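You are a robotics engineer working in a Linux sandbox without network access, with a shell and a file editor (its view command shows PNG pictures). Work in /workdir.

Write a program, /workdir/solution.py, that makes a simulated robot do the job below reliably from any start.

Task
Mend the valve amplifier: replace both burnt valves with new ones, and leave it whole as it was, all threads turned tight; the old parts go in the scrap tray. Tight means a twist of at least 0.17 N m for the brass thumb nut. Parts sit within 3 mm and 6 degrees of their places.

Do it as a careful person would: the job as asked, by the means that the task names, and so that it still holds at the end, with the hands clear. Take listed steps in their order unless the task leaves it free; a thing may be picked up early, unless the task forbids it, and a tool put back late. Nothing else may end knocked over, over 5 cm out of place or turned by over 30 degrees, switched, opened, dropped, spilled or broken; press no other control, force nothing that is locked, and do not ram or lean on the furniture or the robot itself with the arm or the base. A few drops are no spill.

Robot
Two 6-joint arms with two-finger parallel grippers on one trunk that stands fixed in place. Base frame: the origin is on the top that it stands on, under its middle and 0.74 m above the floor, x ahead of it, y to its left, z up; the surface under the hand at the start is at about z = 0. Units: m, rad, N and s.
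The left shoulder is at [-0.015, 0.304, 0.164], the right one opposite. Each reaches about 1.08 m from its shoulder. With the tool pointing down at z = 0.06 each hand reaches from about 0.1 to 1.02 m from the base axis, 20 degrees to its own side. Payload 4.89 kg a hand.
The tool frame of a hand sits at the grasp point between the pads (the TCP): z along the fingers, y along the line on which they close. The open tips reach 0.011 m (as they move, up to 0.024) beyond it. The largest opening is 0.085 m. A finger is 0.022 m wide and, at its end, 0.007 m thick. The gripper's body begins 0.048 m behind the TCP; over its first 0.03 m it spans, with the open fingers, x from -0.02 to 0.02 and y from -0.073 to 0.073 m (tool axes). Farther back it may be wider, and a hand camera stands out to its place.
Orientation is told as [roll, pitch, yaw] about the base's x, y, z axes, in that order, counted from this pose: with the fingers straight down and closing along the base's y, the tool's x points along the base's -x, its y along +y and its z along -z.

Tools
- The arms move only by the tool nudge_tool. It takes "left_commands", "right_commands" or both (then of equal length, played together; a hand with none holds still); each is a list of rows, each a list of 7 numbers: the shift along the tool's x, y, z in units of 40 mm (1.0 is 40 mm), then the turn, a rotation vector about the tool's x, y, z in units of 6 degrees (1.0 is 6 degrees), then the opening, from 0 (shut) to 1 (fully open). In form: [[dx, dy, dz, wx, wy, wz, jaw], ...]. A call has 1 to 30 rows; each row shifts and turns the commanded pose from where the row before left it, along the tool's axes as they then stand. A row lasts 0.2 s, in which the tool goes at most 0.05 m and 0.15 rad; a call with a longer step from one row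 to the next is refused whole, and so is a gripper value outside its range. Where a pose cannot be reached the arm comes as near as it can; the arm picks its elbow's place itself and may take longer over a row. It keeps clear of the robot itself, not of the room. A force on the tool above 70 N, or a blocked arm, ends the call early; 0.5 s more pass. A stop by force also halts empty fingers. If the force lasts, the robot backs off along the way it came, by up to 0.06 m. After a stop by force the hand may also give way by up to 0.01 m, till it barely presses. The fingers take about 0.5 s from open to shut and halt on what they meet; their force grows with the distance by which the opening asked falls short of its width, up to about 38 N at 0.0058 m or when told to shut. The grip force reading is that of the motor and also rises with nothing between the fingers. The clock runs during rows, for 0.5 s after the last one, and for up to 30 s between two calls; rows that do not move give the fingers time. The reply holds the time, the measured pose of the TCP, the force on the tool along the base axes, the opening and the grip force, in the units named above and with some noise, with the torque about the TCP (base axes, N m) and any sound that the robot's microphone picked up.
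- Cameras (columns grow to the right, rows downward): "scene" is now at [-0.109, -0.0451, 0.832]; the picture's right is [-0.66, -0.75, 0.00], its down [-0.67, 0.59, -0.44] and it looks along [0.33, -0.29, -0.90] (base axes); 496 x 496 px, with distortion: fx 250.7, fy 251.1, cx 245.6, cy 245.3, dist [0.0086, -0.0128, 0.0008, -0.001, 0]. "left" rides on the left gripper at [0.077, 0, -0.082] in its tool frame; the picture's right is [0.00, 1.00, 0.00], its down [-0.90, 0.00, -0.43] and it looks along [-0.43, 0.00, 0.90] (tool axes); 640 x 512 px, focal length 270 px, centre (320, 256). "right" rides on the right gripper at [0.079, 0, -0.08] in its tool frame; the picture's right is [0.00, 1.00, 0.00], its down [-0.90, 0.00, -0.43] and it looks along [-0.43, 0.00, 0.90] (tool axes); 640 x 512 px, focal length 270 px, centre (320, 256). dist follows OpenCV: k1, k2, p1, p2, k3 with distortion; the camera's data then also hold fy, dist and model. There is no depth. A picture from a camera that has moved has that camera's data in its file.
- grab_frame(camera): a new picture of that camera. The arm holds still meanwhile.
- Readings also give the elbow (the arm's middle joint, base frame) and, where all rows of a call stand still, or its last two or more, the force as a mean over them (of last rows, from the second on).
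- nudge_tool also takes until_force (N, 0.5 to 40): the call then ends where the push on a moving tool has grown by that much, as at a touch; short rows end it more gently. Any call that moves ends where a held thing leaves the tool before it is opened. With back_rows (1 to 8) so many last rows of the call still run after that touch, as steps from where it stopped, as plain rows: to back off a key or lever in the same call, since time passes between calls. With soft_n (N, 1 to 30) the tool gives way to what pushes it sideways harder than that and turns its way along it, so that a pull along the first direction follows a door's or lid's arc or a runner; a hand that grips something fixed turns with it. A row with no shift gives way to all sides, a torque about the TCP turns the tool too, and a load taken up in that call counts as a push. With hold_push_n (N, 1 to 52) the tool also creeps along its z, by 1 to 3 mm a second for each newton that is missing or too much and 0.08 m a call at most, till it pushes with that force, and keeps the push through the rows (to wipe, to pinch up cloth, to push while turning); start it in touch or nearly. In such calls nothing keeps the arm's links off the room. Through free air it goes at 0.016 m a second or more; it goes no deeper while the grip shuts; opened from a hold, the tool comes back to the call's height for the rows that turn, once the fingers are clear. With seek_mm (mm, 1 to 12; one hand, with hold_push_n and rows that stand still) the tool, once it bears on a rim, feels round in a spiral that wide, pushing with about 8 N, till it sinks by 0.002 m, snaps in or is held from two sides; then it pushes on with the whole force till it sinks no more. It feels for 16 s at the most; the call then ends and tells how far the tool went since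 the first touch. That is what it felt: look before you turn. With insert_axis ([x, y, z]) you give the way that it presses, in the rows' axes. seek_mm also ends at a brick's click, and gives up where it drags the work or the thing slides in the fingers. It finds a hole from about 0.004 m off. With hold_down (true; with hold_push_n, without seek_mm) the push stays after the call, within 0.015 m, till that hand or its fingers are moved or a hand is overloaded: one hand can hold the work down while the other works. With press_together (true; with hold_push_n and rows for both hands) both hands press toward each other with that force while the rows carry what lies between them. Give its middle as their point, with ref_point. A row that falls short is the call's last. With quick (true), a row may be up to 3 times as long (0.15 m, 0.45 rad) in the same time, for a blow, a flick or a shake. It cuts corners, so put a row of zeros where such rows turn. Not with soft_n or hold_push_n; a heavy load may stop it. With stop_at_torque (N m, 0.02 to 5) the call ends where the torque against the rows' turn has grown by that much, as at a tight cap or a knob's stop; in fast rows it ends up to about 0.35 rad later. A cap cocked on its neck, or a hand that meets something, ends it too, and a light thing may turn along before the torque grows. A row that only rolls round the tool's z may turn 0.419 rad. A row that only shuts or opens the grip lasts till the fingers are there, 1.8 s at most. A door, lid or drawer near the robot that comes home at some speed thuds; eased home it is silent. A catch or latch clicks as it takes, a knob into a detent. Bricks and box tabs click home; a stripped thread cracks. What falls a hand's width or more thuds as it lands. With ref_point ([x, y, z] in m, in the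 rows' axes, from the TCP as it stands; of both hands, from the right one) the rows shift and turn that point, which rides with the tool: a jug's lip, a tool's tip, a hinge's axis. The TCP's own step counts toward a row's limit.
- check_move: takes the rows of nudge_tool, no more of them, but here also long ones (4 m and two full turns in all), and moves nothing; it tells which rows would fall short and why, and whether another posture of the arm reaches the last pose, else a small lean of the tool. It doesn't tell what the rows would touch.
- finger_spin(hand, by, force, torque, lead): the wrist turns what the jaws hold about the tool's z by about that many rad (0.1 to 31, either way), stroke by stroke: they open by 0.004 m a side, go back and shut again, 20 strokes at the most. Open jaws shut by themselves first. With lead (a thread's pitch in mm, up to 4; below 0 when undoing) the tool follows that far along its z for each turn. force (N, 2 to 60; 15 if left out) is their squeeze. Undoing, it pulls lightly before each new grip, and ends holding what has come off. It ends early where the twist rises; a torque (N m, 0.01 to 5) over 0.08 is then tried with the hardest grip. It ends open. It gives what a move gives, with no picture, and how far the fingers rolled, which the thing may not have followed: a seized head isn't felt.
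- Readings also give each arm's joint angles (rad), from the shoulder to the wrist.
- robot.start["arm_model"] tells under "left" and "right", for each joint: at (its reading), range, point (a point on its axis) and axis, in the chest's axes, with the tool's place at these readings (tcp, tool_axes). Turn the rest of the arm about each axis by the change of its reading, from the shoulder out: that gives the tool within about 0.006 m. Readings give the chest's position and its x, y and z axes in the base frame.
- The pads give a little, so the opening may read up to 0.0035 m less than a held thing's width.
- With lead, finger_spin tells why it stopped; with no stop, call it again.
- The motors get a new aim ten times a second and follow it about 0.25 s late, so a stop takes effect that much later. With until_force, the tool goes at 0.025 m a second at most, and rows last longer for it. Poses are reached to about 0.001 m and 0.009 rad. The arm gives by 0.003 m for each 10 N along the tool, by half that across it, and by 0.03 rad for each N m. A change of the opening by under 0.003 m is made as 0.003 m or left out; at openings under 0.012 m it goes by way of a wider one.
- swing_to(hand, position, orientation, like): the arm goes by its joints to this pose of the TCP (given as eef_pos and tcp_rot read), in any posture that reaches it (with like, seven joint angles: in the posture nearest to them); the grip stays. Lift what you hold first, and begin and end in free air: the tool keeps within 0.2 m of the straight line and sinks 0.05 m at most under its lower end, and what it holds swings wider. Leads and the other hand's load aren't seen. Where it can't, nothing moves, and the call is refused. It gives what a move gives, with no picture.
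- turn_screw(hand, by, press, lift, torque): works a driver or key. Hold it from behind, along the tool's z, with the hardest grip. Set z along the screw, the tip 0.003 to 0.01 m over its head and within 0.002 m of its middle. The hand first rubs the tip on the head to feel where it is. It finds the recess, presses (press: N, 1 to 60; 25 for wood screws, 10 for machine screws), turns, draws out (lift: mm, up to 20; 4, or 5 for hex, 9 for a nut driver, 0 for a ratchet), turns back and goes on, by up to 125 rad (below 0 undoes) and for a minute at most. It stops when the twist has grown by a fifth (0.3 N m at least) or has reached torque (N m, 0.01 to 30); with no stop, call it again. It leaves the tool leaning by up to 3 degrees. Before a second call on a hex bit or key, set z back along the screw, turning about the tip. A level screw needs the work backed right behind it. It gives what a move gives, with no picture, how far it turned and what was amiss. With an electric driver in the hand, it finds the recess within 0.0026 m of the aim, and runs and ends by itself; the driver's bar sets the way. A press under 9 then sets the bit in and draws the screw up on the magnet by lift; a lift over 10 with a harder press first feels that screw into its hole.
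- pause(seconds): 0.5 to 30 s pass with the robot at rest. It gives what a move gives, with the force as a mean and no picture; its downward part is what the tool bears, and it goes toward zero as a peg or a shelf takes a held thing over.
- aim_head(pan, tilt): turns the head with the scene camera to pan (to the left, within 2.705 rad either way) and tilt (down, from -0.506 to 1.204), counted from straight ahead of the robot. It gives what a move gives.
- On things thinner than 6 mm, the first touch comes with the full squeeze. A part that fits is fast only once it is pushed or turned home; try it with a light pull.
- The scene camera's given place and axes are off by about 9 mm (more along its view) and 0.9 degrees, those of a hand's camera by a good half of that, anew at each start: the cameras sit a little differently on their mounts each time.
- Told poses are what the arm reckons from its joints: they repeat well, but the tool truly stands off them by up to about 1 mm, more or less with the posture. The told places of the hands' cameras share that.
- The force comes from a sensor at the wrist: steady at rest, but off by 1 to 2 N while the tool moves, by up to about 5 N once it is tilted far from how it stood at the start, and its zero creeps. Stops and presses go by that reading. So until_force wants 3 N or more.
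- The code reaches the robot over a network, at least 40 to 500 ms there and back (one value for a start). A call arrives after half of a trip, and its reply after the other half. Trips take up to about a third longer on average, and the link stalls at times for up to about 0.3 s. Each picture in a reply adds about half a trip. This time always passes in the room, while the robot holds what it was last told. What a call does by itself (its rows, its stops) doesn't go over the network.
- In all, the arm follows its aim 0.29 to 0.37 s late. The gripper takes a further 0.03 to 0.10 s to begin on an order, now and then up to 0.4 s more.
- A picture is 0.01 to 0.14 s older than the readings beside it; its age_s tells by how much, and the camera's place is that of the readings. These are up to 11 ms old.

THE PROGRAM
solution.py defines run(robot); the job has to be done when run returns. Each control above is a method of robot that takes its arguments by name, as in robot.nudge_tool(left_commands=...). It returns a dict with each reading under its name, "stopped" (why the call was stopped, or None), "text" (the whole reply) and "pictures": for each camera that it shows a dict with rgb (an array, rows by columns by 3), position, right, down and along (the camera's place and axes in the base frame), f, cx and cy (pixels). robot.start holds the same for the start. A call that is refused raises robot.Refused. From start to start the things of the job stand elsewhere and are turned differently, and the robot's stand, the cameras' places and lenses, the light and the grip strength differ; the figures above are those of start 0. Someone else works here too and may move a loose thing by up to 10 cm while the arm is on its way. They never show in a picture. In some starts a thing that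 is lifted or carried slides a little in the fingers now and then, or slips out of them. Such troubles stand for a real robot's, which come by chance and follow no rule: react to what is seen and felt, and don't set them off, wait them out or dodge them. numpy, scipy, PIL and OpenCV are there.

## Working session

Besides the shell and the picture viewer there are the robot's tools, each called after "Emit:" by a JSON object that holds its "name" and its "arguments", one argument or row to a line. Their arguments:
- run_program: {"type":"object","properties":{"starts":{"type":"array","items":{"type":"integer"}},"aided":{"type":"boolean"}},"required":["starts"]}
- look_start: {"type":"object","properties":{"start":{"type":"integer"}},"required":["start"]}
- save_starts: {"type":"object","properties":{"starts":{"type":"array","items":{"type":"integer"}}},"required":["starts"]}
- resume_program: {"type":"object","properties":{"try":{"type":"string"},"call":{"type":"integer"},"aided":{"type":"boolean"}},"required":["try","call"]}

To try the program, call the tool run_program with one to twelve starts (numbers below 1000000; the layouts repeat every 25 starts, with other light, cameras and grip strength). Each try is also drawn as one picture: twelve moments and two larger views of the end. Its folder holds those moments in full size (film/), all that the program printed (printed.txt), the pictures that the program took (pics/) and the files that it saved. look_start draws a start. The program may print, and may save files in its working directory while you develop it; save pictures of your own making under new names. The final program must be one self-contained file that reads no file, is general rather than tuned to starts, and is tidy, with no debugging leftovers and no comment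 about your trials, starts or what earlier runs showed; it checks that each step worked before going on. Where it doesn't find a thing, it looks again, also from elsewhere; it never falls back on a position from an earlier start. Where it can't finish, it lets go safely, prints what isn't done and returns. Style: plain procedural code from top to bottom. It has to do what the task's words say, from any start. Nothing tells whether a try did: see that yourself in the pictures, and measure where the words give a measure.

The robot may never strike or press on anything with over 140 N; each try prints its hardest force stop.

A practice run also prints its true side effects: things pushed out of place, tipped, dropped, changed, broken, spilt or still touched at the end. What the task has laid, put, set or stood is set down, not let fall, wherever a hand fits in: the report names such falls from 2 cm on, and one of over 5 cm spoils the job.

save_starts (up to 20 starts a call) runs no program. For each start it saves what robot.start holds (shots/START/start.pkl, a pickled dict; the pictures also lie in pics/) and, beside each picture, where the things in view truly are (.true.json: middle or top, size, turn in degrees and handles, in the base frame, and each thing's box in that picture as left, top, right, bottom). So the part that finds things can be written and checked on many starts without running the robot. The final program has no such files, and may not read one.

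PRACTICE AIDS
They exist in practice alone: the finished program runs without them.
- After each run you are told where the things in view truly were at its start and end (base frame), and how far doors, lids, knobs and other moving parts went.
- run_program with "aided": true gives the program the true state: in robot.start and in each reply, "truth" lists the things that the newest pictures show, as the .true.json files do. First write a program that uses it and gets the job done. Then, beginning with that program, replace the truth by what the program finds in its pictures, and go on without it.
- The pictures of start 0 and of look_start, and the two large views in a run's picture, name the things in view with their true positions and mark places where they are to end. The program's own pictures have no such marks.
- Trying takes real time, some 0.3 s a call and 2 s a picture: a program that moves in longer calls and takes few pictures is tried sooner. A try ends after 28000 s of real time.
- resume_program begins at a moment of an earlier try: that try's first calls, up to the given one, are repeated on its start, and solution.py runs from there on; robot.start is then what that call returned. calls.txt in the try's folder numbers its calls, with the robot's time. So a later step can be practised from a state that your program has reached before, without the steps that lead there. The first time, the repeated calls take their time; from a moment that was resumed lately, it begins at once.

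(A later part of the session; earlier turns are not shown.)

```bash
cd /workdir && cat src/a_head.py src/c_move.py src/e_things.py
```

```text
"""Mend the valve amplifier: open it, swap the two burnt valves for new ones and close it again.

The right arm does the job and the left one is folded away. Places are 4 x 4 frames in the base
frame. Things are found by colour, then measured by fitting their edges in the hand camera's
pictures. Every move through the air is checked against a model of the arm and the bench.
"""
from itertools import islice, product

import cv2
import numpy as np
from scipy.spatial.transform import Rotation

UP = np.array([0.0, 0.0, 1.0])
STATE = {}          # the robot, its last reply, the commanded pose, the camera's correction
THINGS = {}         # name -> (frame, boxes): what the arm has to keep clear of
MOUNTED = {}        # name -> frame on the amplifier, for the parts that sit on it


class Trouble(Exception):
    """A step did not work out."""


# ---------------------------------------------------------------- frames

def frame(position=(0, 0, 0), turn=(0, 0, 0)):
    """A frame from a position and a rotation vector or matrix."""
    result = np.eye(4)
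    turn = np.asarray(turn, float)
    result[:3, :3] = turn if turn.ndim == 2 else cv2.Rodrigues(turn)[0]
    result[:3, 3] = position
    return result


def flat(x, y, z=0.0, yaw=0.0):
    return frame((x, y, z), (0, 0, yaw))


def shifted(place, by):
    return frame(by) @ place


def backed(tool, by):
    return tool @ frame((0, 0, -by))


def rolled(place, by):
    return place @ frame(turn=(0, 0, by))


def inverse(place):
    return frame(-place[:3, :3].T @ place[:3, 3], place[:3, :3].T)


def apply(place, points):
    return np.asarray(points, float) @ place[:3, :3].T + place[:3, 3]


def turn_of(place):
    return Rotation.from_matrix(place[:3, :3]).as_rotvec()


def yaw_of(place):
    return np.arctan2(place[1, 0], place[0, 0])


def apart(a, b):
    """Distance and angle between two frames."""
    cosine = (np.sum(a[:3, :3] * b[:3, :3]) - 1) / 2
    return np.linalg.norm(a[:3, 3] - b[:3, 3]), np.arccos(np.clip(cosine, -1, 1))


def between(a, b, share):
    turn = frame(turn=turn_of(inverse(a) @ b) * share)
    return frame(a[:3, 3] + (b[:3, 3] - a[:3, 3]) * share, (a @ turn)[:3, :3])


def wrapped(angle, period=2 * np.pi):
    return (angle + period / 2) % period - period / 2


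def box(x0, x1, y0, y1, z0, z1):
    return np.array([[x0, y0, z0], [x1, y1, z1]], float)


def corners(bounds):
    return np.array([[x, y, z] for x in bounds[:, 0] for y in bounds[:, 1] for z in bounds[:, 2]])


DOWN = frame(turn=(0, np.pi, 0))        # fingers straight down, closing along y


def from_above(x, y, z, yaw=0.0, lean=0.0):
    """A tool frame whose camera looks toward yaw; with lean > 0 the fingers point that way too."""
    return flat(x, y, z, yaw) @ DOWN @ frame(turn=(0, -lean, 0))


# ---------------------------------------------------------------- moving

def measured(hand="right"):
    reply = STATE["reply"]
    turn = Rotation.from_euler("xyz", reply[hand + "_tcp_rot"]).as_matrix()
    return frame(reply[hand + "_eef_pos"], turn) @ DOWN


def reading(name):
    return np.array(STATE["reply"]["right_" + name])


def rows_through(start, poses, gap):
    rows = []
    for pose in poses:
        step = inverse(start) @ pose
        rows.append([*(step[:3, 3] / 0.04), *(turn_of(step) / np.radians(6)), gap / 0.085])
        start = pose
    return np.array(rows).tolist()


def play(poses, gap=None, **options):
    """Take the right hand through these frames; returns why it stopped early, or None."""
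    if gap is not None:
        STATE["gap"] = gap
    for first in range(0, len(poses), 30):
        part = poses[first:first + 30]
        reply = STATE["robot"].nudge_tool(right_commands=rows_through(STATE["tool"], part, STATE["gap"]), **options)
        STATE["reply"] = reply
        if reply["stopped"] or "hold_push_n" in options or "soft_n" in options:
            STATE["tool"] = measured()
            return reply["stopped"]
        pressed = np.linalg.norm(reading("contact_force")) > 4
        STATE["tool"] = between(part[-1], measured(), 0 if pressed else 0.5)
    return None


def line_to(goal, step=0.03, start=None):
    start = STATE["tool"] if start is None else start
    distance, angle = apart(start, goal)
    count = int(max(distance / step, angle / 0.12)) + 1
    return [between(start, goal, (i + 1) / count) for i in range(count)]


def slide(goal, step=0.03, gap=None, **options):
    """Move in a straight line."""
    return play(line_to(goal, step), gap, **options)


def rise(height, step=0.03):
    return slide(shifted(STATE["tool"], UP * height), step)


def set_jaws(gap):
    play([STATE["tool"]], gap)
    return float(reading("finger_gap"))


def frames_along(path, side=1):
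    """Tool frames along joint waypoints, spaced to fit into rows."""
    fine = skeleton(np.vstack([joint_steps(a, b, 0.005) for a, b in zip(path, path[1:])]), side)[0]
    poses = [fine[0]]
    for pose in fine[1:-1]:
        distance, angle = apart(poses[-1], pose)
        if distance > 0.03 or angle > 0.11:
            poses.append(pose)
    return poses[1:] + [fine[-1]]


def load_balls():
    return None if STATE["held"] is None else STATE["held"]["balls"]


def travel(goal, gap=None):
    """Go to a tool frame through free air. False, with nothing moved, where there is no way."""
    joints = joints_for(goal)
    gap = STATE["gap"] if gap is None else gap
    width = max(gap, float(reading("finger_gap")))
    if joints is None or clearance(joints, width, load_balls())[0] < 0.002:
        return False
    start = joints_for(STATE["tool"])
    start = np.delete(reading("joint angles"), 2) if start is None else start
    path = find_path(start, joints, width, load_balls())
    if path is None:
        return False
    stopped = play(frames_along(path), gap)
    if stopped or apart(measured(), goal)[0] > 0.012:
        raise Trouble(f"a move through the air fell short ({stopped})")
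    return True


def room_at(tool, gap, skip=(), load=None):
    """The least room that the hand has in coming to a frame along its fingers and leaving it upward."""
    joints = [joints_for(pose) for pose in (tool, backed(tool, HOVER / 2), backed(tool, HOVER), shifted(tool, UP * HOVER))]
    if any(q is None for q in joints) or np.ptp(joints, axis=0).max() > 1.2:
        return -1.0
    return clearance(np.array(joints), gap, load, skip, low=True).min()


def play_left(poses, gap):
    """Take the left hand through these frames, and note the room that its arm then takes."""
    for first in range(0, len(poses), 30):
        rows = rows_through(measured("left"), poses[first:first + 30], gap)
        STATE["reply"] = STATE["robot"].nudge_tool(left_commands=rows)
        if STATE["reply"]["stopped"]:
            break
    _, centres, radii, link = arm_balls(np.delete(STATE["reply"]["left_joint angles"], 2))
    low, high = [centres[0] * [1, -1, 1] + side * radii[:, None] for side in (-1, 1)]
    THINGS["left arm"] = (np.eye(4), [np.array([low[link == i].min(0), high[link == i].max(0)]) for i in range(1, 8)])
    THINGS["left hand"] = (measured("left"), HAND_BOXES)
    if STATE["reply"]["stopped"] or apart(measured("left"), poses[-1])[0] > 0.01:
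        raise Trouble(f"the left arm fell short ({STATE['reply']['stopped']})")


def slide_left(goal, gap):
    play_left(line_to(goal, 0.02, measured("left")), gap)


def swing_left(joints, gap):
    play_left(frames_along([np.delete(STATE["reply"]["left_joint angles"], 2), np.array(joints)], -1), gap)
# ---------------------------------------------------------------- the things of the job
#
# A kind of thing has boxes that contain it, a colour pattern to find it by (with the step and the
# least likeness of that search), its edges for an eye, and the width and height at which the jaws
# take it. Its frame lies under its middle, with x along its length; a valve's frame lies at the
# tips of its pins, with z along the valve.

WOOD, RED, BLACK, GREY = (182, 135, 70), (105, 65, 55), (62, 57, 50), (140, 130, 115)
BRASS, YELLOW, BLUE, GREEN = (215, 160, 45), (150, 120, 50), (85, 100, 135), (75, 125, 65)
BROWN, WHITE, SOOT, ORANGE = (85, 48, 20), (170, 155, 135), (42, 36, 32), (182, 108, 58)
DARKER, LIGHTER, GOLDEN, GREYER, EITHER = (-0.8, -1, -0.4), (1, 1, 1), (1, 0.7, 0), (-1, -0.2, 0.6), (0, 0, 0)
STUDS, SOCKETS = (-0.078, 0.078), (-0.044, 0.0, 0.044)
UPRIGHT = {"rest": np.eye(4), "freedom": (0.005, 0.005, 0, 0, 0, 0.05), "period": np.pi, "least": 0.45, "share": 0.5}

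AMPLIFIER_EDGES = np.vstack(
    [rectangle(x - 0.0145, x + 0.0145, 0.065, 0.1124, 0.1065, LIGHTER, 0.004) for x in (-0.065, 0.065)]
    + [rectangle(-0.0855, 0.0855, -0.046, -0.0302, 0.055, (0.5, 1, -0.2), 0.007),
       rectangle(-0.1196, 0.1196, -0.0496, 0.1196, 0.054, DARKER, 0.012),
       circle(0, 0.091, 0.0945, 0.0117, (-0.6, 0.2, 1), 12)])
CLOSED_EDGES = np.vstack([AMPLIFIER_EDGES, rectangle(-0.095, 0.095, -0.027, 0.027, 0.159, DARKER, 0.01)]
                         + [circle(x, 0, 0.172, 0.0121, GOLDEN, 20) for x in STUDS])
AMPLIFIER = {
    **UPRIGHT,
    "boxes": [box(-0.119, 0.119, -0.049, 0.119, 0, 0.053), box(0.07, 0.1, -0.065, -0.049, 0.01, 0.042),
              box(-0.1, -0.03, 0.066, 0.112, 0.05, 0.105), box(0.03, 0.1, 0.066, 0.112, 0.05, 0.105),
              box(-0.011, 0.011, 0.08, 0.102, 0.05, 0.094)]
    + [box(x - 0.005, x + 0.005, -0.005, 0.005, 0.05, 0.171) for x in STUDS],
    "patterns": [patch((-0.111, 0.111), (-0.035, 0.0, 0.04, 0.08, 0.11), 0.055, RED)
    + patch((-0.08, -0.04, 0.0, 0.04, 0.08), 0.052, 0.055, RED)
    + patch((-0.07, -0.035, 0.0, 0.035, 0.07), -0.038, 0.055, YELLOW)
    + patch((-0.065, 0.065), (0.074, 0.089, 0.104), 0.106, GREY)
    + patch((-0.09, -0.04, 0.04, 0.09), (0.078, 0.1), 0.104, BLACK)
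    + patch((-0.004, 0.004), (0.087, 0.095), 0.095, BLUE)
    + patch((-0.132, 0.132), (-0.03, 0.03, 0.09), 0.054, WOOD)
    + patch((-0.09, -0.02, 0.05), (-0.062, 0.14), 0.054, WOOD)],
    "edges": lambda eye: AMPLIFIER_EDGES, "step": 0.012, "period": 2 * np.pi, "least": 0.3, "width": 0.07}
CLOSED_PATTERN = (AMPLIFIER["patterns"][0] + patch((-0.055, -0.02, 0.02, 0.055), (-0.016, 0.016), 0.159, BLACK)
                  + patch((-0.084, -0.072, 0.072, 0.084), (-0.005, 0.005), 0.172, BRASS))

CAGE = {
    **UPRIGHT,
    "boxes": [box(-0.095, 0.095, -0.027, 0.027, 0, 0.104), box(-0.025, 0.025, -0.006, 0.006, 0.104, 0.124)],
    "patterns": [patch((-0.088, -0.06, -0.03, 0.03, 0.06, 0.088), (-0.02, 0.02), 0.104, BLACK)
    + patch((-0.085, -0.03, 0.03, 0.085), (-0.036, 0.036), 0.104, WOOD)
    + patch((-0.104, 0.104), (-0.015, 0.015), 0.104, WOOD)],
    "edges": lambda eye: rectangle(-0.095, 0.095, -0.027, 0.027, 0.104, (-1, -0.4, -0.2), 0.004),
    "step": 0.008, "width": 0.012, "grip": 0.131}

BAR = {
    **UPRIGHT,
    "boxes": [box(-0.088, 0.088, -0.01, 0.01, 0, 0.012)],
    "patterns": [patch((-0.085, -0.068, -0.035, 0.0, 0.035, 0.068, 0.085), (-0.006, 0.006), 0.012, ORANGE)
    + patch((-0.08, -0.04, 0.0, 0.04, 0.08), (-0.018, 0.018), 0.006, WOOD)
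    + patch((-0.096, 0.096), (-0.005, 0.005), 0.006, WOOD)],
    "edges": lambda eye: np.vstack([rectangle(-0.088, 0.088, -0.01, 0.01, 0.012, EITHER, 0.004)]
                                   + [circle(x, 0, 0.012, 0.004, (-1, -0.4, 0), 16) for x in STUDS]),
    "step": 0.006, "width": 0.02, "grip": 0.026}


def nut_pattern(top, hole, around):
    return ring(0, 0, 0.013, 0.009, top, 12) + ring(0, 0, 0.013, 0.001, hole, 4) + ring(0, 0, 0.008, 0.019, around, 12)


NUT = {
    **UPRIGHT,
    "boxes": [box(-0.012, 0.012, -0.012, 0.012, 0, 0.013)],
    "patterns": [nut_pattern(BRASS, BROWN, WOOD), nut_pattern((55, 35, 5), (20, 6, 0), (110, 75, 35))],
    "edges": lambda eye: np.vstack([circle(0, 0, 0.013, 0.0121, EITHER, 28), circle(0, 0, 0.013, 0.003, DARKER, 16)]),
    "freedom": (0.005, 0.005, 0, 0, 0, 0), "step": 0.003, "period": 0, "share": 0.65, "width": 0.025, "grip": 0.027}

TRAY = {
    **UPRIGHT,
    "boxes": [box(-0.055, 0.055, -0.075, 0.075, 0, 0.004)]
    + [box(x - 0.002, x + 0.002, -0.075, 0.075, 0, 0.032) for x in (-0.053, 0.053)]
    + [box(-0.055, 0.055, y - 0.002, y + 0.002, 0, 0.032) for y in (-0.073, 0.073)],
    "patterns": [patch((-0.048, 0.048), np.linspace(-0.068, 0.068, 5), 0.03, GREEN)
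    + patch((-0.025, 0.025), (-0.068, -0.03, 0.03, 0.068), 0.03, GREEN)
    + patch((-0.064, 0.064), (-0.06, -0.02, 0.02, 0.06), 0.026, WOOD)
    + patch((-0.035, 0.0, 0.035), (-0.084, 0.084), 0.026, WOOD)],
    "edges": lambda eye: rectangle(-0.0548, 0.0548, -0.0748, 0.0748, 0.032, (-1, 0.3, 0), 0.007),
    "step": 0.01, "least": 0.55, "share": 0.55}

HOLDER = {
    **UPRIGHT,
    "boxes": [box(-0.03, 0.03, -0.07, 0.07, 0, 0.022)],
    "patterns": [[row for y in (-0.035, 0.035) for row in patch((-0.005, 0.005), (y - 0.005, y + 0.005), 0.022, BROWN)
                + patch((-0.017, 0.017), (y - 0.012, y, y + 0.012), 0.022, WOOD) + patch(0, (y - 0.017, y + 0.017), 0.022, WOOD)]],
    "edges": lambda eye: np.vstack([rectangle(-0.03, 0.03, -0.07, 0.07, 0.022, EITHER, 0.01)]
                                   + [circle(0, y, 0.022, 0.011, DARKER, 24) for y in (-0.035, 0.035)]),
    "step": 0.006, "least": 0.6, "share": 0.8}

LEAFLET_PATTERN = (patch(0, np.linspace(-0.195, 0.195, 9), 0.008, BROWN) + patch(0, np.linspace(-0.195, 0.195, 5), 0.085, BROWN)
                   + patch(-0.008, np.linspace(-0.195, 0.195, 9), 0, WOOD) + patch(0.012, np.linspace(-0.195, 0.195, 5), 0.115, WHITE))


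def valve_edges(eye):
    """The outline of a valve's base, anode and dome. Seen from the top, the glass mirrors and hides what is in it."""
    out = np.hypot(*eye[:2])
    slant = np.arctan2(out, eye[2] - 0.0685)
    rim = circle(0, 0, 0.0145, 0.0161, GREYER, 48)
    near = rim[:, 0] > 0.016 ** 2 / out
    edges = [rim[near] if eye[2] > 0.014 else rim[~near] * [1, 1, 1, -1, -1, -1, 1, 1, 1]]
    dome = circle(0, 0, 0.0015, 0.0141, EITHER, 40) if slant < 0.85 else circle(0, 0, 0.001, 0.0125, GREYER, 32)
    dome = edges_at(frame((0, 0, 0.0685), (0, slant, 0)), dome)
    edges.append(dome[dome[:, 2] > 0.068])
    for radius, low, high, count in [(0.0159, 0.014, 0.031, 9), (0.0102, 0.039, 0.06, 9), (0.0125, 0.062, 0.069, 4)]:
        if out > 0.04 and (slant > 0.85 or radius > 0.015):
            x, y = radius ** 2 / out, radius * np.sqrt(1 - (radius / out) ** 2)
            edges += [edge((x, y, low), (x, y, high), count, GREYER), edge((x, -y, high), (x, -y, low), count, GREYER)]
    return edges_at(flat(0, 0, 0, np.arctan2(eye[1], eye[0])), np.vstack(edges))


VALVE = {
    "boxes": [box(-0.007, 0.007, -0.007, 0.007, 0, 0.014), box(-0.0145, 0.0145, -0.0145, 0.0145, 0.014, 0.081)],
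    "patterns": [patch((-0.024, -0.019, -0.014), (-0.012, -0.004, 0.004, 0.012), 0.017, SOOT)
    + patch((-0.002, 0.006, 0.014), (-0.005, 0.005), 0.016, BLACK) + patch((0.026, 0.032), (-0.007, 0.007), 0.016, SOOT)
    + patch((-0.024, -0.015), (-0.021, 0.021), 0.016, WOOD) + patch((-0.004, 0.005, 0.014, 0.032), (-0.016, 0.016), 0.016, WOOD)
    + patch((-0.038, 0.046), (-0.01, 0.01), 0.016, WOOD)],
    "rest": frame((-0.041, 0, 0.0174), (0, np.radians(92.6), 0)), "freedom": (0, 0.005, 0.005, 0.1, 0, 0),
    "edges": valve_edges, "step": 0.007, "period": 2 * np.pi, "least": 0.5, "share": 0.5, "width": 0.0285, "grip": 0.07}

PINS = np.array(list(product((-0.006, 0.006), (-0.006, 0.006), [0.0016])))
PIN_EDGES = np.vstack([circle(0, 0, 0.014, 0.0153, DARKER, 48)] + [circle(*pin, 0.0017, LIGHTER, 12) for pin in PINS])

SEATS = {"cage": flat(0, 0, 0.055), "bar": flat(0, 0, 0.142),
         **{f"nut {i}": flat(x, 0, 0.159) for i, x in enumerate(STUDS)},
         **{f"valve {i}": flat(x, 0, 0.058) for i, x in enumerate(SOCKETS)}}
SPARES = ("spare 0", "spare 1")
MEETING = flat(0.33, -0.03, 0.36, -1.0) @ frame(turn=(0, np.pi / 2, 0))     # the left hand, holding a valve upright
IN_LEFT_HAND = frame((0.019, 0, 0.011), (0, -np.pi / 2, 0))
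KINDS = {"amplifier": AMPLIFIER, "cage": CAGE, "bar": BAR, "nut": NUT, "tray": TRAY, "holder": HOLDER,
         "valve": VALVE, "spare": VALVE}


def kind_of(name):
    return KINDS[name.split()[0]]


def put(name, place):
    """Note where a thing is; what is mounted on the amplifier goes with it."""
    THINGS[name] = (place, kind_of(name)["boxes"])
    if name == "amplifier":
        for part, seat in MOUNTED.items():
            put(part, place @ seat)


def put_leaflet(front):
    """The leaflets stand in a row behind the work, each a board leaning back on a block."""
    THINGS["leaflet block"] = (flat(front, 0), [box(0, 0.5, -2, 2, 0, 0.105)])
    THINGS["leaflet"] = (frame((front, 0, 0.1), (0, 0.6, 0)), [box(0, 0.3, -2, 2, 0, 0.33)])


def place_of(name):
    return THINGS[name][0]


def model_of(name):
    """What a thing's fit needs: its edges, the boxes that hide them, its own and other things', and a pivot."""
    kind, parts = kind_of(name), MOUNTED if name == "amplifier" else {}
    boxes = kind["boxes"] + [bounds + seat[:3, 3] for part, seat in parts.items() for bounds in kind_of(part)["boxes"]]
    others = [thing for other, thing in THINGS.items() if other != name and other not in parts]
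    if STATE["held"] and STATE["held"]["name"] != name:
        others.append((measured() @ STATE["held"]["grip"], kind_of(STATE["held"]["name"])["boxes"]))
    return {"edges": kind["edges"], "boxes": [] if kind is VALVE else boxes, "others": others,
            "pivot": frame((0, 0, 0.045 if kind is VALVE else 0))}


def hold(name, grip):
    """Note that a thing is in the right hand, at this frame in the tool's frame."""
    THINGS.pop(name, None)
    MOUNTED.pop(name, None)
    balls = balls_of(kind_of(name)["boxes"])
    STATE["held"] = {"name": name, "grip": grip, "balls": np.c_[apply(grip, balls[:, :3]), balls[:, 3]]}
```

```bash
cd /workdir && cat src/f_find.py src/d_see.py
```

```text
# ---------------------------------------------------------------- finding the things

def look():
    play([STATE["tool"]] * 2)
    return view_of(STATE["robot"].grab_frame(camera="right")["pictures"]["right"], True)


def shows(tool, point, others):
    """Whether the camera would see a point from this tool frame."""
    joints, camera = joints_for(tool), tool @ CAMERA_MOUNT
    x, y, depth = apply(inverse(camera), point)
    if joints is None or abs(x) > 0.8 * depth or not -0.7 * depth < y < 0.15 * depth:
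        return False
    _, centres, radii, link = arm_balls(joints)
    sight = np.linspace(camera[:3, 3], point, 20)
    blocked = np.linalg.norm(sight[:, None] - centres[0, link < 5], axis=2) < radii[link < 5] + 0.01
    return not blocked.any() and not any(behind(sight[0], sight[-1:], *thing)[0] for thing in others)


def views_of(point, height, others=()):
    """Look at a point from one side after another, from about this height above it."""
    bearing = np.arctan2(*(point[:2] - FOOT)[::-1])
    for yaw in bearing + np.array([0, -1.4, 1.4, -2.6, 2.6]):
        for out, up, lean in ((0, 0, 0), (0.06, 0, 0), (0, 0.06, 0), (0.11, 0.06, 0), (-0.06, 0.06, 0), (0, 0, -0.4), (0, 0, 0.4)):
            x, y, z = point + [out * np.cos(bearing), out * np.sin(bearing), 0]
            tool = backed(from_above(x, y, z, yaw, lean), height + up) @ frame((-0.02, 0, 0))
            if shows(tool, point, others) and travel(tool):
                yield look()
                break


def matches(name, view, around, spread, wanted=3):
    """Where a picture shows something like this thing near a frame, as (likeness, frame)."""
    kind = kind_of(name)
    ground = around @ inverse(kind["rest"])
    x, y = ground[:2, 3]
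    yaws = yaw_of(ground) + np.arange(-kind["period"] / 2, kind["period"] / 2 + 1e-3, 0.17)
    view, area = without(view, model_of(name)["others"]), (x - spread, x + spread, y - spread, y + spread)
    found = [match for pattern in kind["patterns"] for match in search(view, pattern, area, kind["step"], yaws, wanted)]
    return [(score, place @ kind["rest"]) for score, place in sorted(found, key=lambda match: -match[0]) if score > kind["least"]]


def measure(name, view, *places, freedom=None):
    """Fit a thing's edges near the best of these frames. Where they are found, its place is noted."""
    kind, model = kind_of(name), model_of(name)
    freedom = np.array(freedom or kind["freedom"])
    scans = [(*scan(view, model, place, 1.8 * freedom), place) for place in places]
    fits = [(score, *fit([view], model, place, freedom, change))
            for score, change, place in sorted(scans, key=lambda item: -item[0])[:3]]
    _, place, share = max(fits, key=lambda item: item[0] + item[2], default=(0, None, 0))
    if share > kind["share"]:
        put(name, place)
    return share > kind["share"]


def locate(name, view, spread=0.02):
    """Find a thing in a picture, near its last place."""
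    if name == "amplifier" and measure(name, view, place_of(name)):
        return True
    places = [place for _, place in matches(name, view, place_of(name), spread)]
    if kind_of(name) is VALVE:
        places += [place @ inverse(VALVE["rest"]) @ flat(0.01, 0, 0, np.pi) @ VALVE["rest"] for place in places]
    return measure(name, view, *places)


def find(name):
    """Look for a thing that is not where it was, farther and farther around."""
    point = apply(place_of(name), np.mean(kind_of(name)["boxes"][0], axis=0))
    for height, spread in ((0.2, 0.13), (0.3, 0.16), (0.4, 0.3)):
        for view in views_of(point, height):
            if locate(name, view, spread):
                return
    raise Trouble(f"the {name} is not to be found")


def measure_held(view):
    """See how the thing in the hand really sits."""
    name, grip = STATE["held"]["name"], STATE["held"]["grip"]
    model, place = {**model_of(name), "pivot": inverse(grip) @ frame((0, 0, 0.012))}, measured() @ grip
    _, change = scan(view, model, place, (0.006, 0, 0.01, 0, 0.1, 0))
    place, share = fit([view], model, place, (0.002, 0.0005, 0.003, 0.02, 0.03, 0.02), change)
    if share > 0.5:
        hold(name, inverse(measured()) @ place)


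def measure_pins(place, view):
    """The frame of a valve whose pins face the camera, with x and y along their square; None if they are not seen."""
    busy = cv2.GaussianBlur(cv2.morphologyEx(view["rgb"][..., 1], cv2.MORPH_GRADIENT, np.ones((5, 5))), (0, 0), 2)
    shifts = np.linspace(-0.005, 0.005, 15)
    places = [place @ flat(x, y, 0, roll) for x, y, roll in product(shifts, shifts, np.radians(np.arange(-45, 45, 4)))]
    scores = sample(busy, project(view, np.array([apply(place, PINS) for place in places]))).prod(1)
    model = {"edges": lambda eye: PIN_EDGES, "boxes": [], "others": [], "pivot": np.eye(4)}
    place, share = fit([view], model, places[scores.argmax()], (0.001, 0.001, 0.003, 0.05, 0.05, 0.05), reaches=(5, 4, 3, 3, 2, 2))
    return place if share > 0.6 else None


def views_around():
    """Pictures from the start, then from higher up and from the head, without swinging the shoulder."""
    robot = STATE["robot"]
    yield STATE["first view"]
    heading = reading("joint angles")[0]
    for out, yaw in ((0.3, 0), (0.3, -1.3), (0.3, 1.3), (0.42, 0), (0.2, 0)):
        x, y, _ = apply(flat(*FOOT, 0, heading), (out, 0.134, 0))
        if travel(from_above(x, y, 0.46, yaw)):
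            yield look()
    for pan in (-0.4, -1.0):
        STATE["reply"] = robot.aim_head(pan=pan, tilt=1.05)
        yield view_of(robot.grab_frame(camera="scene")["pictures"]["scene"], False)


def calibrate(place):
    """Measure the closed amplifier from all sides, and with it how the camera sits on the hand."""
    MOUNTED.update(SEATS)
    put("amplifier", place)
    model = {**model_of("amplifier"), "edges": lambda eye: CLOSED_EDGES, "others": []}
    facing = yaw_of(place) + np.pi / 2
    high = [(0.05, 0.44, yaw, 0) for yaw in (0, 1.4, -1.4)]
    low = [(0.025, z, facing + turn, ahead) for turn, z, ahead in
           ((0, 0.25, 0.05), (1.57, 0.28, 0.05), (-1.57, 0.28, 0.05), (2.6, 0.25, 0), (-2.6, 0.25, 0))]
    views, STATE["fix"] = [], np.eye(4)
    for stations, least in ((high, 0.45), (low, 0.65)):
        for back, z, yaw, ahead in stations:
            x, y, _ = apply(place, (0, back, 0))
            if travel(from_above(x + ahead * np.cos(yaw), y + ahead * np.sin(yaw), z, yaw)):
                views.append(look())
        place, share = fit(views, model, place, (0.02, 0.02, 0, 0, 0, 0.1),
                           reaches=(14, 12, 10, 8, 6, 4, 3, 2, 2), calibrate=True)
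        put("amplifier", place)
        if share < least:
            return False
    STATE["bench views"] = views[:3]
    return True


def find_amplifier():
    for _ in range(3):
        best = (0, None)
        for view in views_around():
            found = search(view, CLOSED_PATTERN, (0.1, 0.44, -0.9, 0.1), 0.012, np.radians(np.arange(-180, 180, 10)))
            best = max([best, *found], key=lambda match: match[0])
            if best[0] > 0.72:
                break
        if best[1] is not None and calibrate(best[1]):
            return
        STATE["first view"] = look()
    raise Trouble("the amplifier is not to be found")


def survey(side):
    """Look over the bench beside the amplifier (left 1, right -1), and note what lies and stands there."""
    y = place_of("amplifier")[1, 3]
    views = list(islice(views_of(np.array([0.28, y + side * 0.24, 0]), 0.42), 2))
    STATE["bench views"] += views
    views = STATE["bench views"][:3] + views
    fronts = [match for view in views for match in search(view, LEAFLET_PATTERN, (0.4, 0.6, y - 0.2, y + 0.2), 0.006, [0.0])]
    score, front = max(fronts, key=lambda match: match[0], default=(0, None))
    if score > 0.7:
        put_leaflet(front[0, 3] - 0.002)
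    for name in ("tray", "holder"):
        around = flat(0.28, y + side * 0.24)
        found = [(*match, view) for view in views if name not in THINGS for match in matches(name, view, around, 0.22, 1)]
        any(measure(name, view, place) for _, place, view in sorted(found, key=lambda match: -match[0]))
    map_bench(STATE["bench views"])
    return views


def find_spares(views):
    """Look closely at whatever may be a new valve in these pictures, till both are known."""
    around = flat(0.28, place_of("amplifier")[1, 3] - 0.17) @ VALVE["rest"]
    found = [match for view in views for match in matches("spare", view, around, 0.24, 4)]
    tried = [place_of(name) for name in SPARES if name in THINGS]
    for _, place in sorted(found, key=lambda match: -match[0]):
        missing = [name for name in SPARES if name not in THINGS]
        middle = apply(place, (0, 0, 0.045))
        if not missing or any(np.linalg.norm(apply(other, (0, 0, 0.045)) - middle) < 0.025 for other in tried):
            continue
        tried.append(place)
        put(missing[0], place)
        if not any(locate(missing[0], view, 0.03) for view in islice(views_of(middle, 0.13, model_of(missing[0])["others"]), 2)):
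            del THINGS[missing[0]]
    map_bench(STATE["bench views"])


# ---------------------------------------------------------------- seeing

def view_of(picture, on_hand):
    """A picture with its camera's frame and a mask of what the right arm does not hide."""
    axes = Rotation.from_matrix(np.column_stack([picture["right"], picture["down"], picture["along"]]))
    rgb = np.float32(picture["rgb"])
    view = {"told": frame(picture["position"], axes.as_matrix()), "on_hand": on_hand, "rgb": rgb,
            "open": np.ones(rgb.shape[:2], np.float32), "dist": picture.get("dist"),
            "focus": np.array([picture["f"], picture.get("fy", picture["f"])]),
            "middle": np.array([picture["cx"], picture["cy"]]) - 0.5}
    tools, links, radii, _ = arm_balls(np.delete(reading("joint angles"), 2))
    hand = hand_balls(float(reading("finger_gap")))[10:]
    centres = np.vstack([links[0, :40], apply(tools[0], hand[:, :3])]) - camera_of(view)[:3, 3]
    radii = np.r_[radii[:40] - 0.005, hand[:, 3] + 0.002]
    depth = rays_of(view) @ centres.T
    return masked(view, np.any((depth > 0) & (np.sum(centres ** 2, 1) - depth ** 2 < radii ** 2), 2))


def camera_of(view, fix=None):
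    return view["told"] @ (STATE["fix"] if fix is None else fix) if view["on_hand"] else view["told"]


def rays_of(view):
    """Directions of sight on a coarse grid over the picture."""
    rows, columns = view["open"].shape
    rays = np.dstack(np.meshgrid(np.arange(1.5, columns, 4), np.arange(1.5, rows, 4)))
    rays = np.dstack([(rays - view["middle"]) / view["focus"], np.ones(rays.shape[:2])])
    return rays / np.linalg.norm(rays, axis=2, keepdims=True) @ camera_of(view)[:3, :3].T


def masked(view, hidden):
    shown = cv2.resize(np.float32(~hidden), view["open"].shape[::-1], interpolation=cv2.INTER_NEAREST)
    return {**view, "open": view["open"] * shown}


def without(view, things):
    """The view with these things masked out."""
    eye = camera_of(view)[:3, 3]
    far = eye + 2 * rays_of(view)
    for place, boxes in things:
        view = masked(view, behind(eye, far, place, [bounds + [[-0.003], [0.003]] for bounds in boxes]))
    return view


def project(view, points, fix=None):
    local = apply(inverse(camera_of(view, fix)), points)
    ray = local[..., :2] / np.maximum(local[..., 2:], 1e-3)
    if view["dist"] is not None:
        square = np.minimum(np.sum(ray ** 2, -1, keepdims=True), 3)
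        ray = ray * (1 + view["dist"][0] * square + view["dist"][1] * square ** 2)
    return ray * view["focus"] + view["middle"]


def sample(image, pixels):
    """The image at these pixels; 0 outside."""
    flat_list = np.float32(pixels).reshape(-1, 2)
    padded = np.pad(flat_list, ((0, -len(flat_list) % 1024), (0, 0))).reshape(-1, 1024, 2)
    values = cv2.remap(image, padded, None, cv2.INTER_LINEAR)
    return values.reshape(-1, *image.shape[2:])[:len(flat_list)].reshape(pixels.shape[:-1] + image.shape[2:])


def behind(eye, points, place, boxes):
    """Which of the points a thing's boxes hide from an eye."""
    start, ends = apply(inverse(place), eye), apply(inverse(place), points)
    way = ends - start + 1e-9
    hidden = np.zeros(points.shape[:-1], bool)
    for low, high in boxes:
        a, b = (low + 0.0005 - start) / way, (high - 0.0005 - start) / way
        hidden |= np.minimum(a, b).max(-1) < np.minimum(np.maximum(a, b).min(-1), 1)
    return hidden


def in_sight(view, points, things):
    seen = sample(view["open"], project(view, points)) > 0.99
    for place, boxes in things:
        seen &= ~behind(camera_of(view)[:3, 3], points, place, boxes)
    return seen


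def patch(x, y, z, colour):
    """Rows (x, y, z, r, g, b) of a colour pattern."""
    return [(a, b, z, *colour) for a in np.atleast_1d(x) for b in np.atleast_1d(y)]


def shades(rgb, colours):
    """Lab values for matching with these colours, without glare; where they are equally red, without shadow too."""
    if np.ptp(colours[:, 0]) == 0:
        rgb = np.minimum(rgb * colours[0, 0] / np.maximum(rgb[..., :1], 30), 255)
    return cv2.cvtColor(np.float32(np.minimum(rgb, colours.max(0)) / 255), cv2.COLOR_RGB2Lab)


def likeness(view, pattern, spots):
    """How well the picture matches a pattern laid at each (x, y, yaw), from -1 to 1."""
    pattern = np.array(pattern)
    ground = spots[:, :1] + 1j * spots[:, 1:2] + np.exp(1j * spots[:, 2:]) * (pattern[:, 0] + 1j * pattern[:, 1])
    pixels = project(view, np.dstack([ground.real, ground.imag, 0 * ground.real + pattern[:, 2]]))
    weight = np.float32(sample(view["open"], pixels) > 0.99)[..., None]
    count = weight.sum(1, keepdims=True) + 1e-6
    labs = [shades(rgb, pattern[:, 3:]) for rgb in (sample(view["rgb"], pixels), pattern[None, :, 3:])]
    seen, wanted = [weight * (lab - (weight * lab).sum(1, keepdims=True) / count) for lab in labs]
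    shared, mine, theirs = [np.sum(a * b, (1, 2)) for a, b in ((seen, wanted), (seen, seen), (wanted, wanted))]
    strength = np.sqrt(np.maximum(mine, 0.5 * theirs) * theirs) + 1e-6
    return shared / strength * np.minimum(count.ravel() / len(pattern) + 0.2, 1)


def search(view, pattern, area, step, yaws, wanted=1):
    """The best matches of a pattern within area (x0, x1, y0, y1), as (likeness, frame)."""
    spots = np.array(np.meshgrid(np.arange(*area[:2], step), np.arange(*area[2:], step), yaws)).reshape(3, -1).T
    spots = spots[sample(view["open"], project(view, spots * [1, 1, 0] + UP * pattern[0][2])) > 0]
    if not len(spots):
        return []
    scores = np.concatenate([likeness(view, pattern, part) for part in np.array_split(spots, len(spots) // 8000 + 1)])
    steps = np.array([step, step, np.ptp(yaws) / len(yaws)])
    around = np.array(np.meshgrid(*[np.linspace(-1, 1, 5)] * 3)).reshape(3, -1).T * steps
    matches = []
    for _ in range(wanted + 2):
        spot = spots[scores.argmax()]
        scores[np.linalg.norm(spots[:, :2] - spot[:2], axis=1) < 0.025] = -1
        for scale in (0.8, 0.4, 0.2):
            near = likeness(view, pattern, spot + around * scale)
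            spot = spot + around[near.argmax()] * scale
        if all(np.linalg.norm(place[:2, 3] - spot[:2]) > 0.025 for _, place in matches):
            matches.append((near.max(), flat(spot[0], spot[1], 0, spot[2])))
    return sorted(matches, key=lambda match: -match[0])[:wanted]


def edge(start, end, count, contrast):
    """Rows (point, direction, colour step from its right side to its left) along a straight edge."""
    points = np.linspace(start, end, count + 2)[1:-1]
    return np.hstack([points, np.tile([*np.subtract(end, start), *contrast], (count, 1))])


def rectangle(x0, x1, y0, y1, z, contrast, spacing=0.005):
    ends = np.array([[x0, y0, z], [x1, y0, z], [x1, y1, z], [x0, y1, z], [x0, y0, z]])
    return np.vstack([edge(a, b, int(np.linalg.norm(b - a) / spacing), contrast) for a, b in zip(ends, ends[1:])])


def circle(x, y, z, radius, contrast, count=24):
    angle = np.arange(count) * 2 * np.pi / count
    spokes = np.c_[np.cos(angle), np.sin(angle), 0 * angle]
    return np.hstack([[x, y, z] + radius * spokes, np.cross(UP, spokes), np.tile(contrast, (count, 1))])


def ring(x, y, z, radius, colour, count):
    return [(*row[:3], *colour) for row in circle(x, y, z, radius, colour, count)]


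def edges_at(place, edges):
    return np.hstack([apply(place, edges[:, :3]), edges[:, 3:6] @ place[:3, :3].T, edges[:, 6:]])


def normals(view, place, edges, fix=None):
    """The pixels of edges, and the directions across them."""
    pixels = project(view, apply(place, edges[:, :3]), fix)
    along = project(view, apply(place, edges[:, :3] + 1e-4 * edges[:, 3:6]), fix) - pixels
    return pixels, along[:, ::-1] * [1, -1] / (np.linalg.norm(along, axis=1, keepdims=True) + 1e-12)


def contrast_of(steps, edges):
    """How much of these colour steps, given per edge, is of the sort that the edge has."""
    size = np.linalg.norm(edges[:, 6:9], axis=1, keepdims=True)
    return np.where(size > 0, np.einsum("ijk,ik->ij", steps, edges[:, 6:9]) / (size + 1e-9), np.linalg.norm(steps, axis=2))


def find_edges(view, place, edges, reach, fix):
    """For each model edge: the pixel where the picture has it, its normal and its strength."""
    pixels, normal = normals(view, place, edges, fix)
    offsets = np.arange(-reach - 1.5, reach + 1.6, 0.5)
    line = pixels[:, None] + normal[:, None] * offsets[:, None]
    colours = sum(sample(view["rgb"], line + side * normal[:, None, ::-1] * [-1, 1]) for side in (-1.2, 0, 1.2)) / 3
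    slope = contrast_of(colours[:, 4:] - colours[:, :-4], edges)
    offsets = offsets[2:-2]
    peak = (np.sqrt(np.maximum(slope, 0)) * np.exp(-0.5 * (offsets / reach) ** 2))[:, 1:-1].argmax(1) + 1
    rows = np.arange(len(edges))
    for _ in range(2):
        peak = np.clip(peak + np.argmax([slope[rows, peak + side] for side in (-1, 0, 1)], 0) - 1, 1, len(offsets) - 2)
    a, b, c = (slope[rows, peak + side] for side in (-1, 0, 1))
    offset = offsets[peak] + 0.25 * np.clip((a - c) / np.minimum(a - 2 * b + c, -1e-6), -1, 1)
    return pixels + normal * offset[:, None], normal, np.where((b >= a) & (b >= c), b, 0)


def visible_edges(view, model, place, fix=None):
    edges = model["edges"](apply(inverse(place), camera_of(view, fix)[:3, 3]))
    return edges[in_sight(view, apply(place, edges[:, :3]), [(place, model["boxes"]), *model["others"]])]


def moved(place, model, by):
    return place @ model["pivot"] @ frame(by[:3], by[3:6]) @ inverse(model["pivot"])


def scan(view, model, place, spans):
    """Try all shifts and turns up to spans; returns how well the best one fits the picture, and that one."""
    edges = visible_edges(view, model, place)
    if len(edges) < 10:
        return 0.0, np.zeros(6)
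    changes = np.array(list(product(*[np.linspace(-span, span, 15 if span else 1) for span in spans])))
    pixels = project(view, np.stack([apply(moved(place, model, by), edges[:, :3]) for by in changes], axis=1))
    across = 2.2 * normals(view, place, edges)[1][:, None]
    steps = sample(view["rgb"], pixels + across) - sample(view["rgb"], pixels - across)
    scores = np.tanh(contrast_of(steps, edges) / 50).mean(0)
    best = np.argmax(scores - 0.03 * np.sum((changes / np.maximum(spans, 1e-9)) ** 2, axis=1))
    return scores[best], changes[best]


def fit(views, model, place, freedom, first=np.zeros(6), reaches=(4, 3, 3, 2, 2), calibrate=False):
    """Move a thing's frame, from a first change on, till its edges lie on those in the pictures.

    freedom is how far it may be off along and about the axes of the model's pivot. With calibrate,
    the hand camera's mounting is fitted too. Returns the frame and the share of the visible edges
    that were found where they belong.
    """
    scale = np.r_[freedom, np.array([0.005, 0.005, 0.005, 0.01, 0.01, 0.01]) * calibrate]
    free = np.flatnonzero(scale)
    change = np.r_[first, np.zeros(6)]

    def frames(values):
        return moved(place, model, values), STATE["fix"] @ frame(values[6:9], values[9:])

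    def misses(values):
        now, fix = frames(values)
        return np.concatenate([np.sum((project(view, apply(now, points), fix) - pixels) * normal, 1)
                               for view, points, pixels, normal, _ in found])

    for reach in reaches:
        now, fix = frames(change)
        seen = [(view, visible_edges(view, model, now, fix)) for view in views]
        found = [(view, edges[:, :3], *find_edges(view, now, edges, reach, fix)) for view, edges in seen if len(edges)]
        if not found:
            return place, 0.0
        trust = np.clip((np.concatenate([item[4] for item in found]) - 5) / 20, 0, 1)
        for _ in range(3):
            miss = misses(change)
            slopes = np.array([misses(change + 1e-3 * scale * np.eye(12)[i]) - miss for i in free]).T * 1e3
            weighted = slopes.T * trust / (1 + (miss / max(0.25 * reach, 0.8)) ** 2)
            change[free] -= scale[free] * np.linalg.solve(weighted @ slopes + np.eye(len(free)),
                                                          weighted @ miss + change[free] / scale[free])
    miss = misses(change)
    now, STATE["fix"] = frames(change)
    STATE["dev"] = (found, miss, trust)
    return now, np.sum((np.abs(miss) < 1.3) & (trust > 0.1)) / max(len(trust), 20)


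GRID = np.dstack(np.meshgrid(np.arange(-0.1, 0.6, 0.004), np.arange(-1.2, 0.5, 0.004), 0.0))


def bare_wood(view):
    """Which cells of the bench a view shows, and which of those show plain wood."""
    rgb = cv2.GaussianBlur(view["rgb"], (0, 0), 1.0) + 1
    red, green, blue = rgb.transpose(2, 0, 1)
    warm = (red > 1.15 * green) & (green > 1.4 * blue) & (red > 110)
    usual = np.median(rgb[warm], axis=0) if warm.any() else np.array(WOOD)
    tint = green / red - usual[1] / usual[0]
    glare = (red > 0.95 * usual[0]) & (tint > 0)
    wood = glare | (red > 0.42 * usual[0]) & (np.abs(tint) < 0.1) & (blue < 0.85 * green)
    steep = cv2.morphologyEx(np.log(green), cv2.MORPH_GRADIENT, np.ones((3, 3))) > 0.22
    pixels = project(view, GRID)
    shown = sample(view["open"], pixels) > 0.99
    return shown, shown & (sample(np.float32(wood & ~steep), pixels) > 0.5)


def map_bench(views):
    """Note how far each cell of the bench is from odds and ends, and from anything not seen to be free."""
    shown, wood = np.any([bare_wood(without(view, THINGS.values())) for view in views], axis=0)
    wood = cv2.medianBlur(np.uint8(wood), 3) > 0
    known = np.zeros_like(shown)
    for place, boxes in THINGS.values():
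        known |= box_distance(GRID + 0.003 * UP, place, boxes) < 0.03
    for name, free in (("clutter", wood | known), ("unsure", wood)):
        STATE[name] = cv2.distanceTransform(np.uint8(free), cv2.DIST_L2, 5) * 0.004


def bench_distance(name, points):
    return sample(STATE[name], (points[..., :2] - GRID[0, 0, :2]) / 0.004)
```

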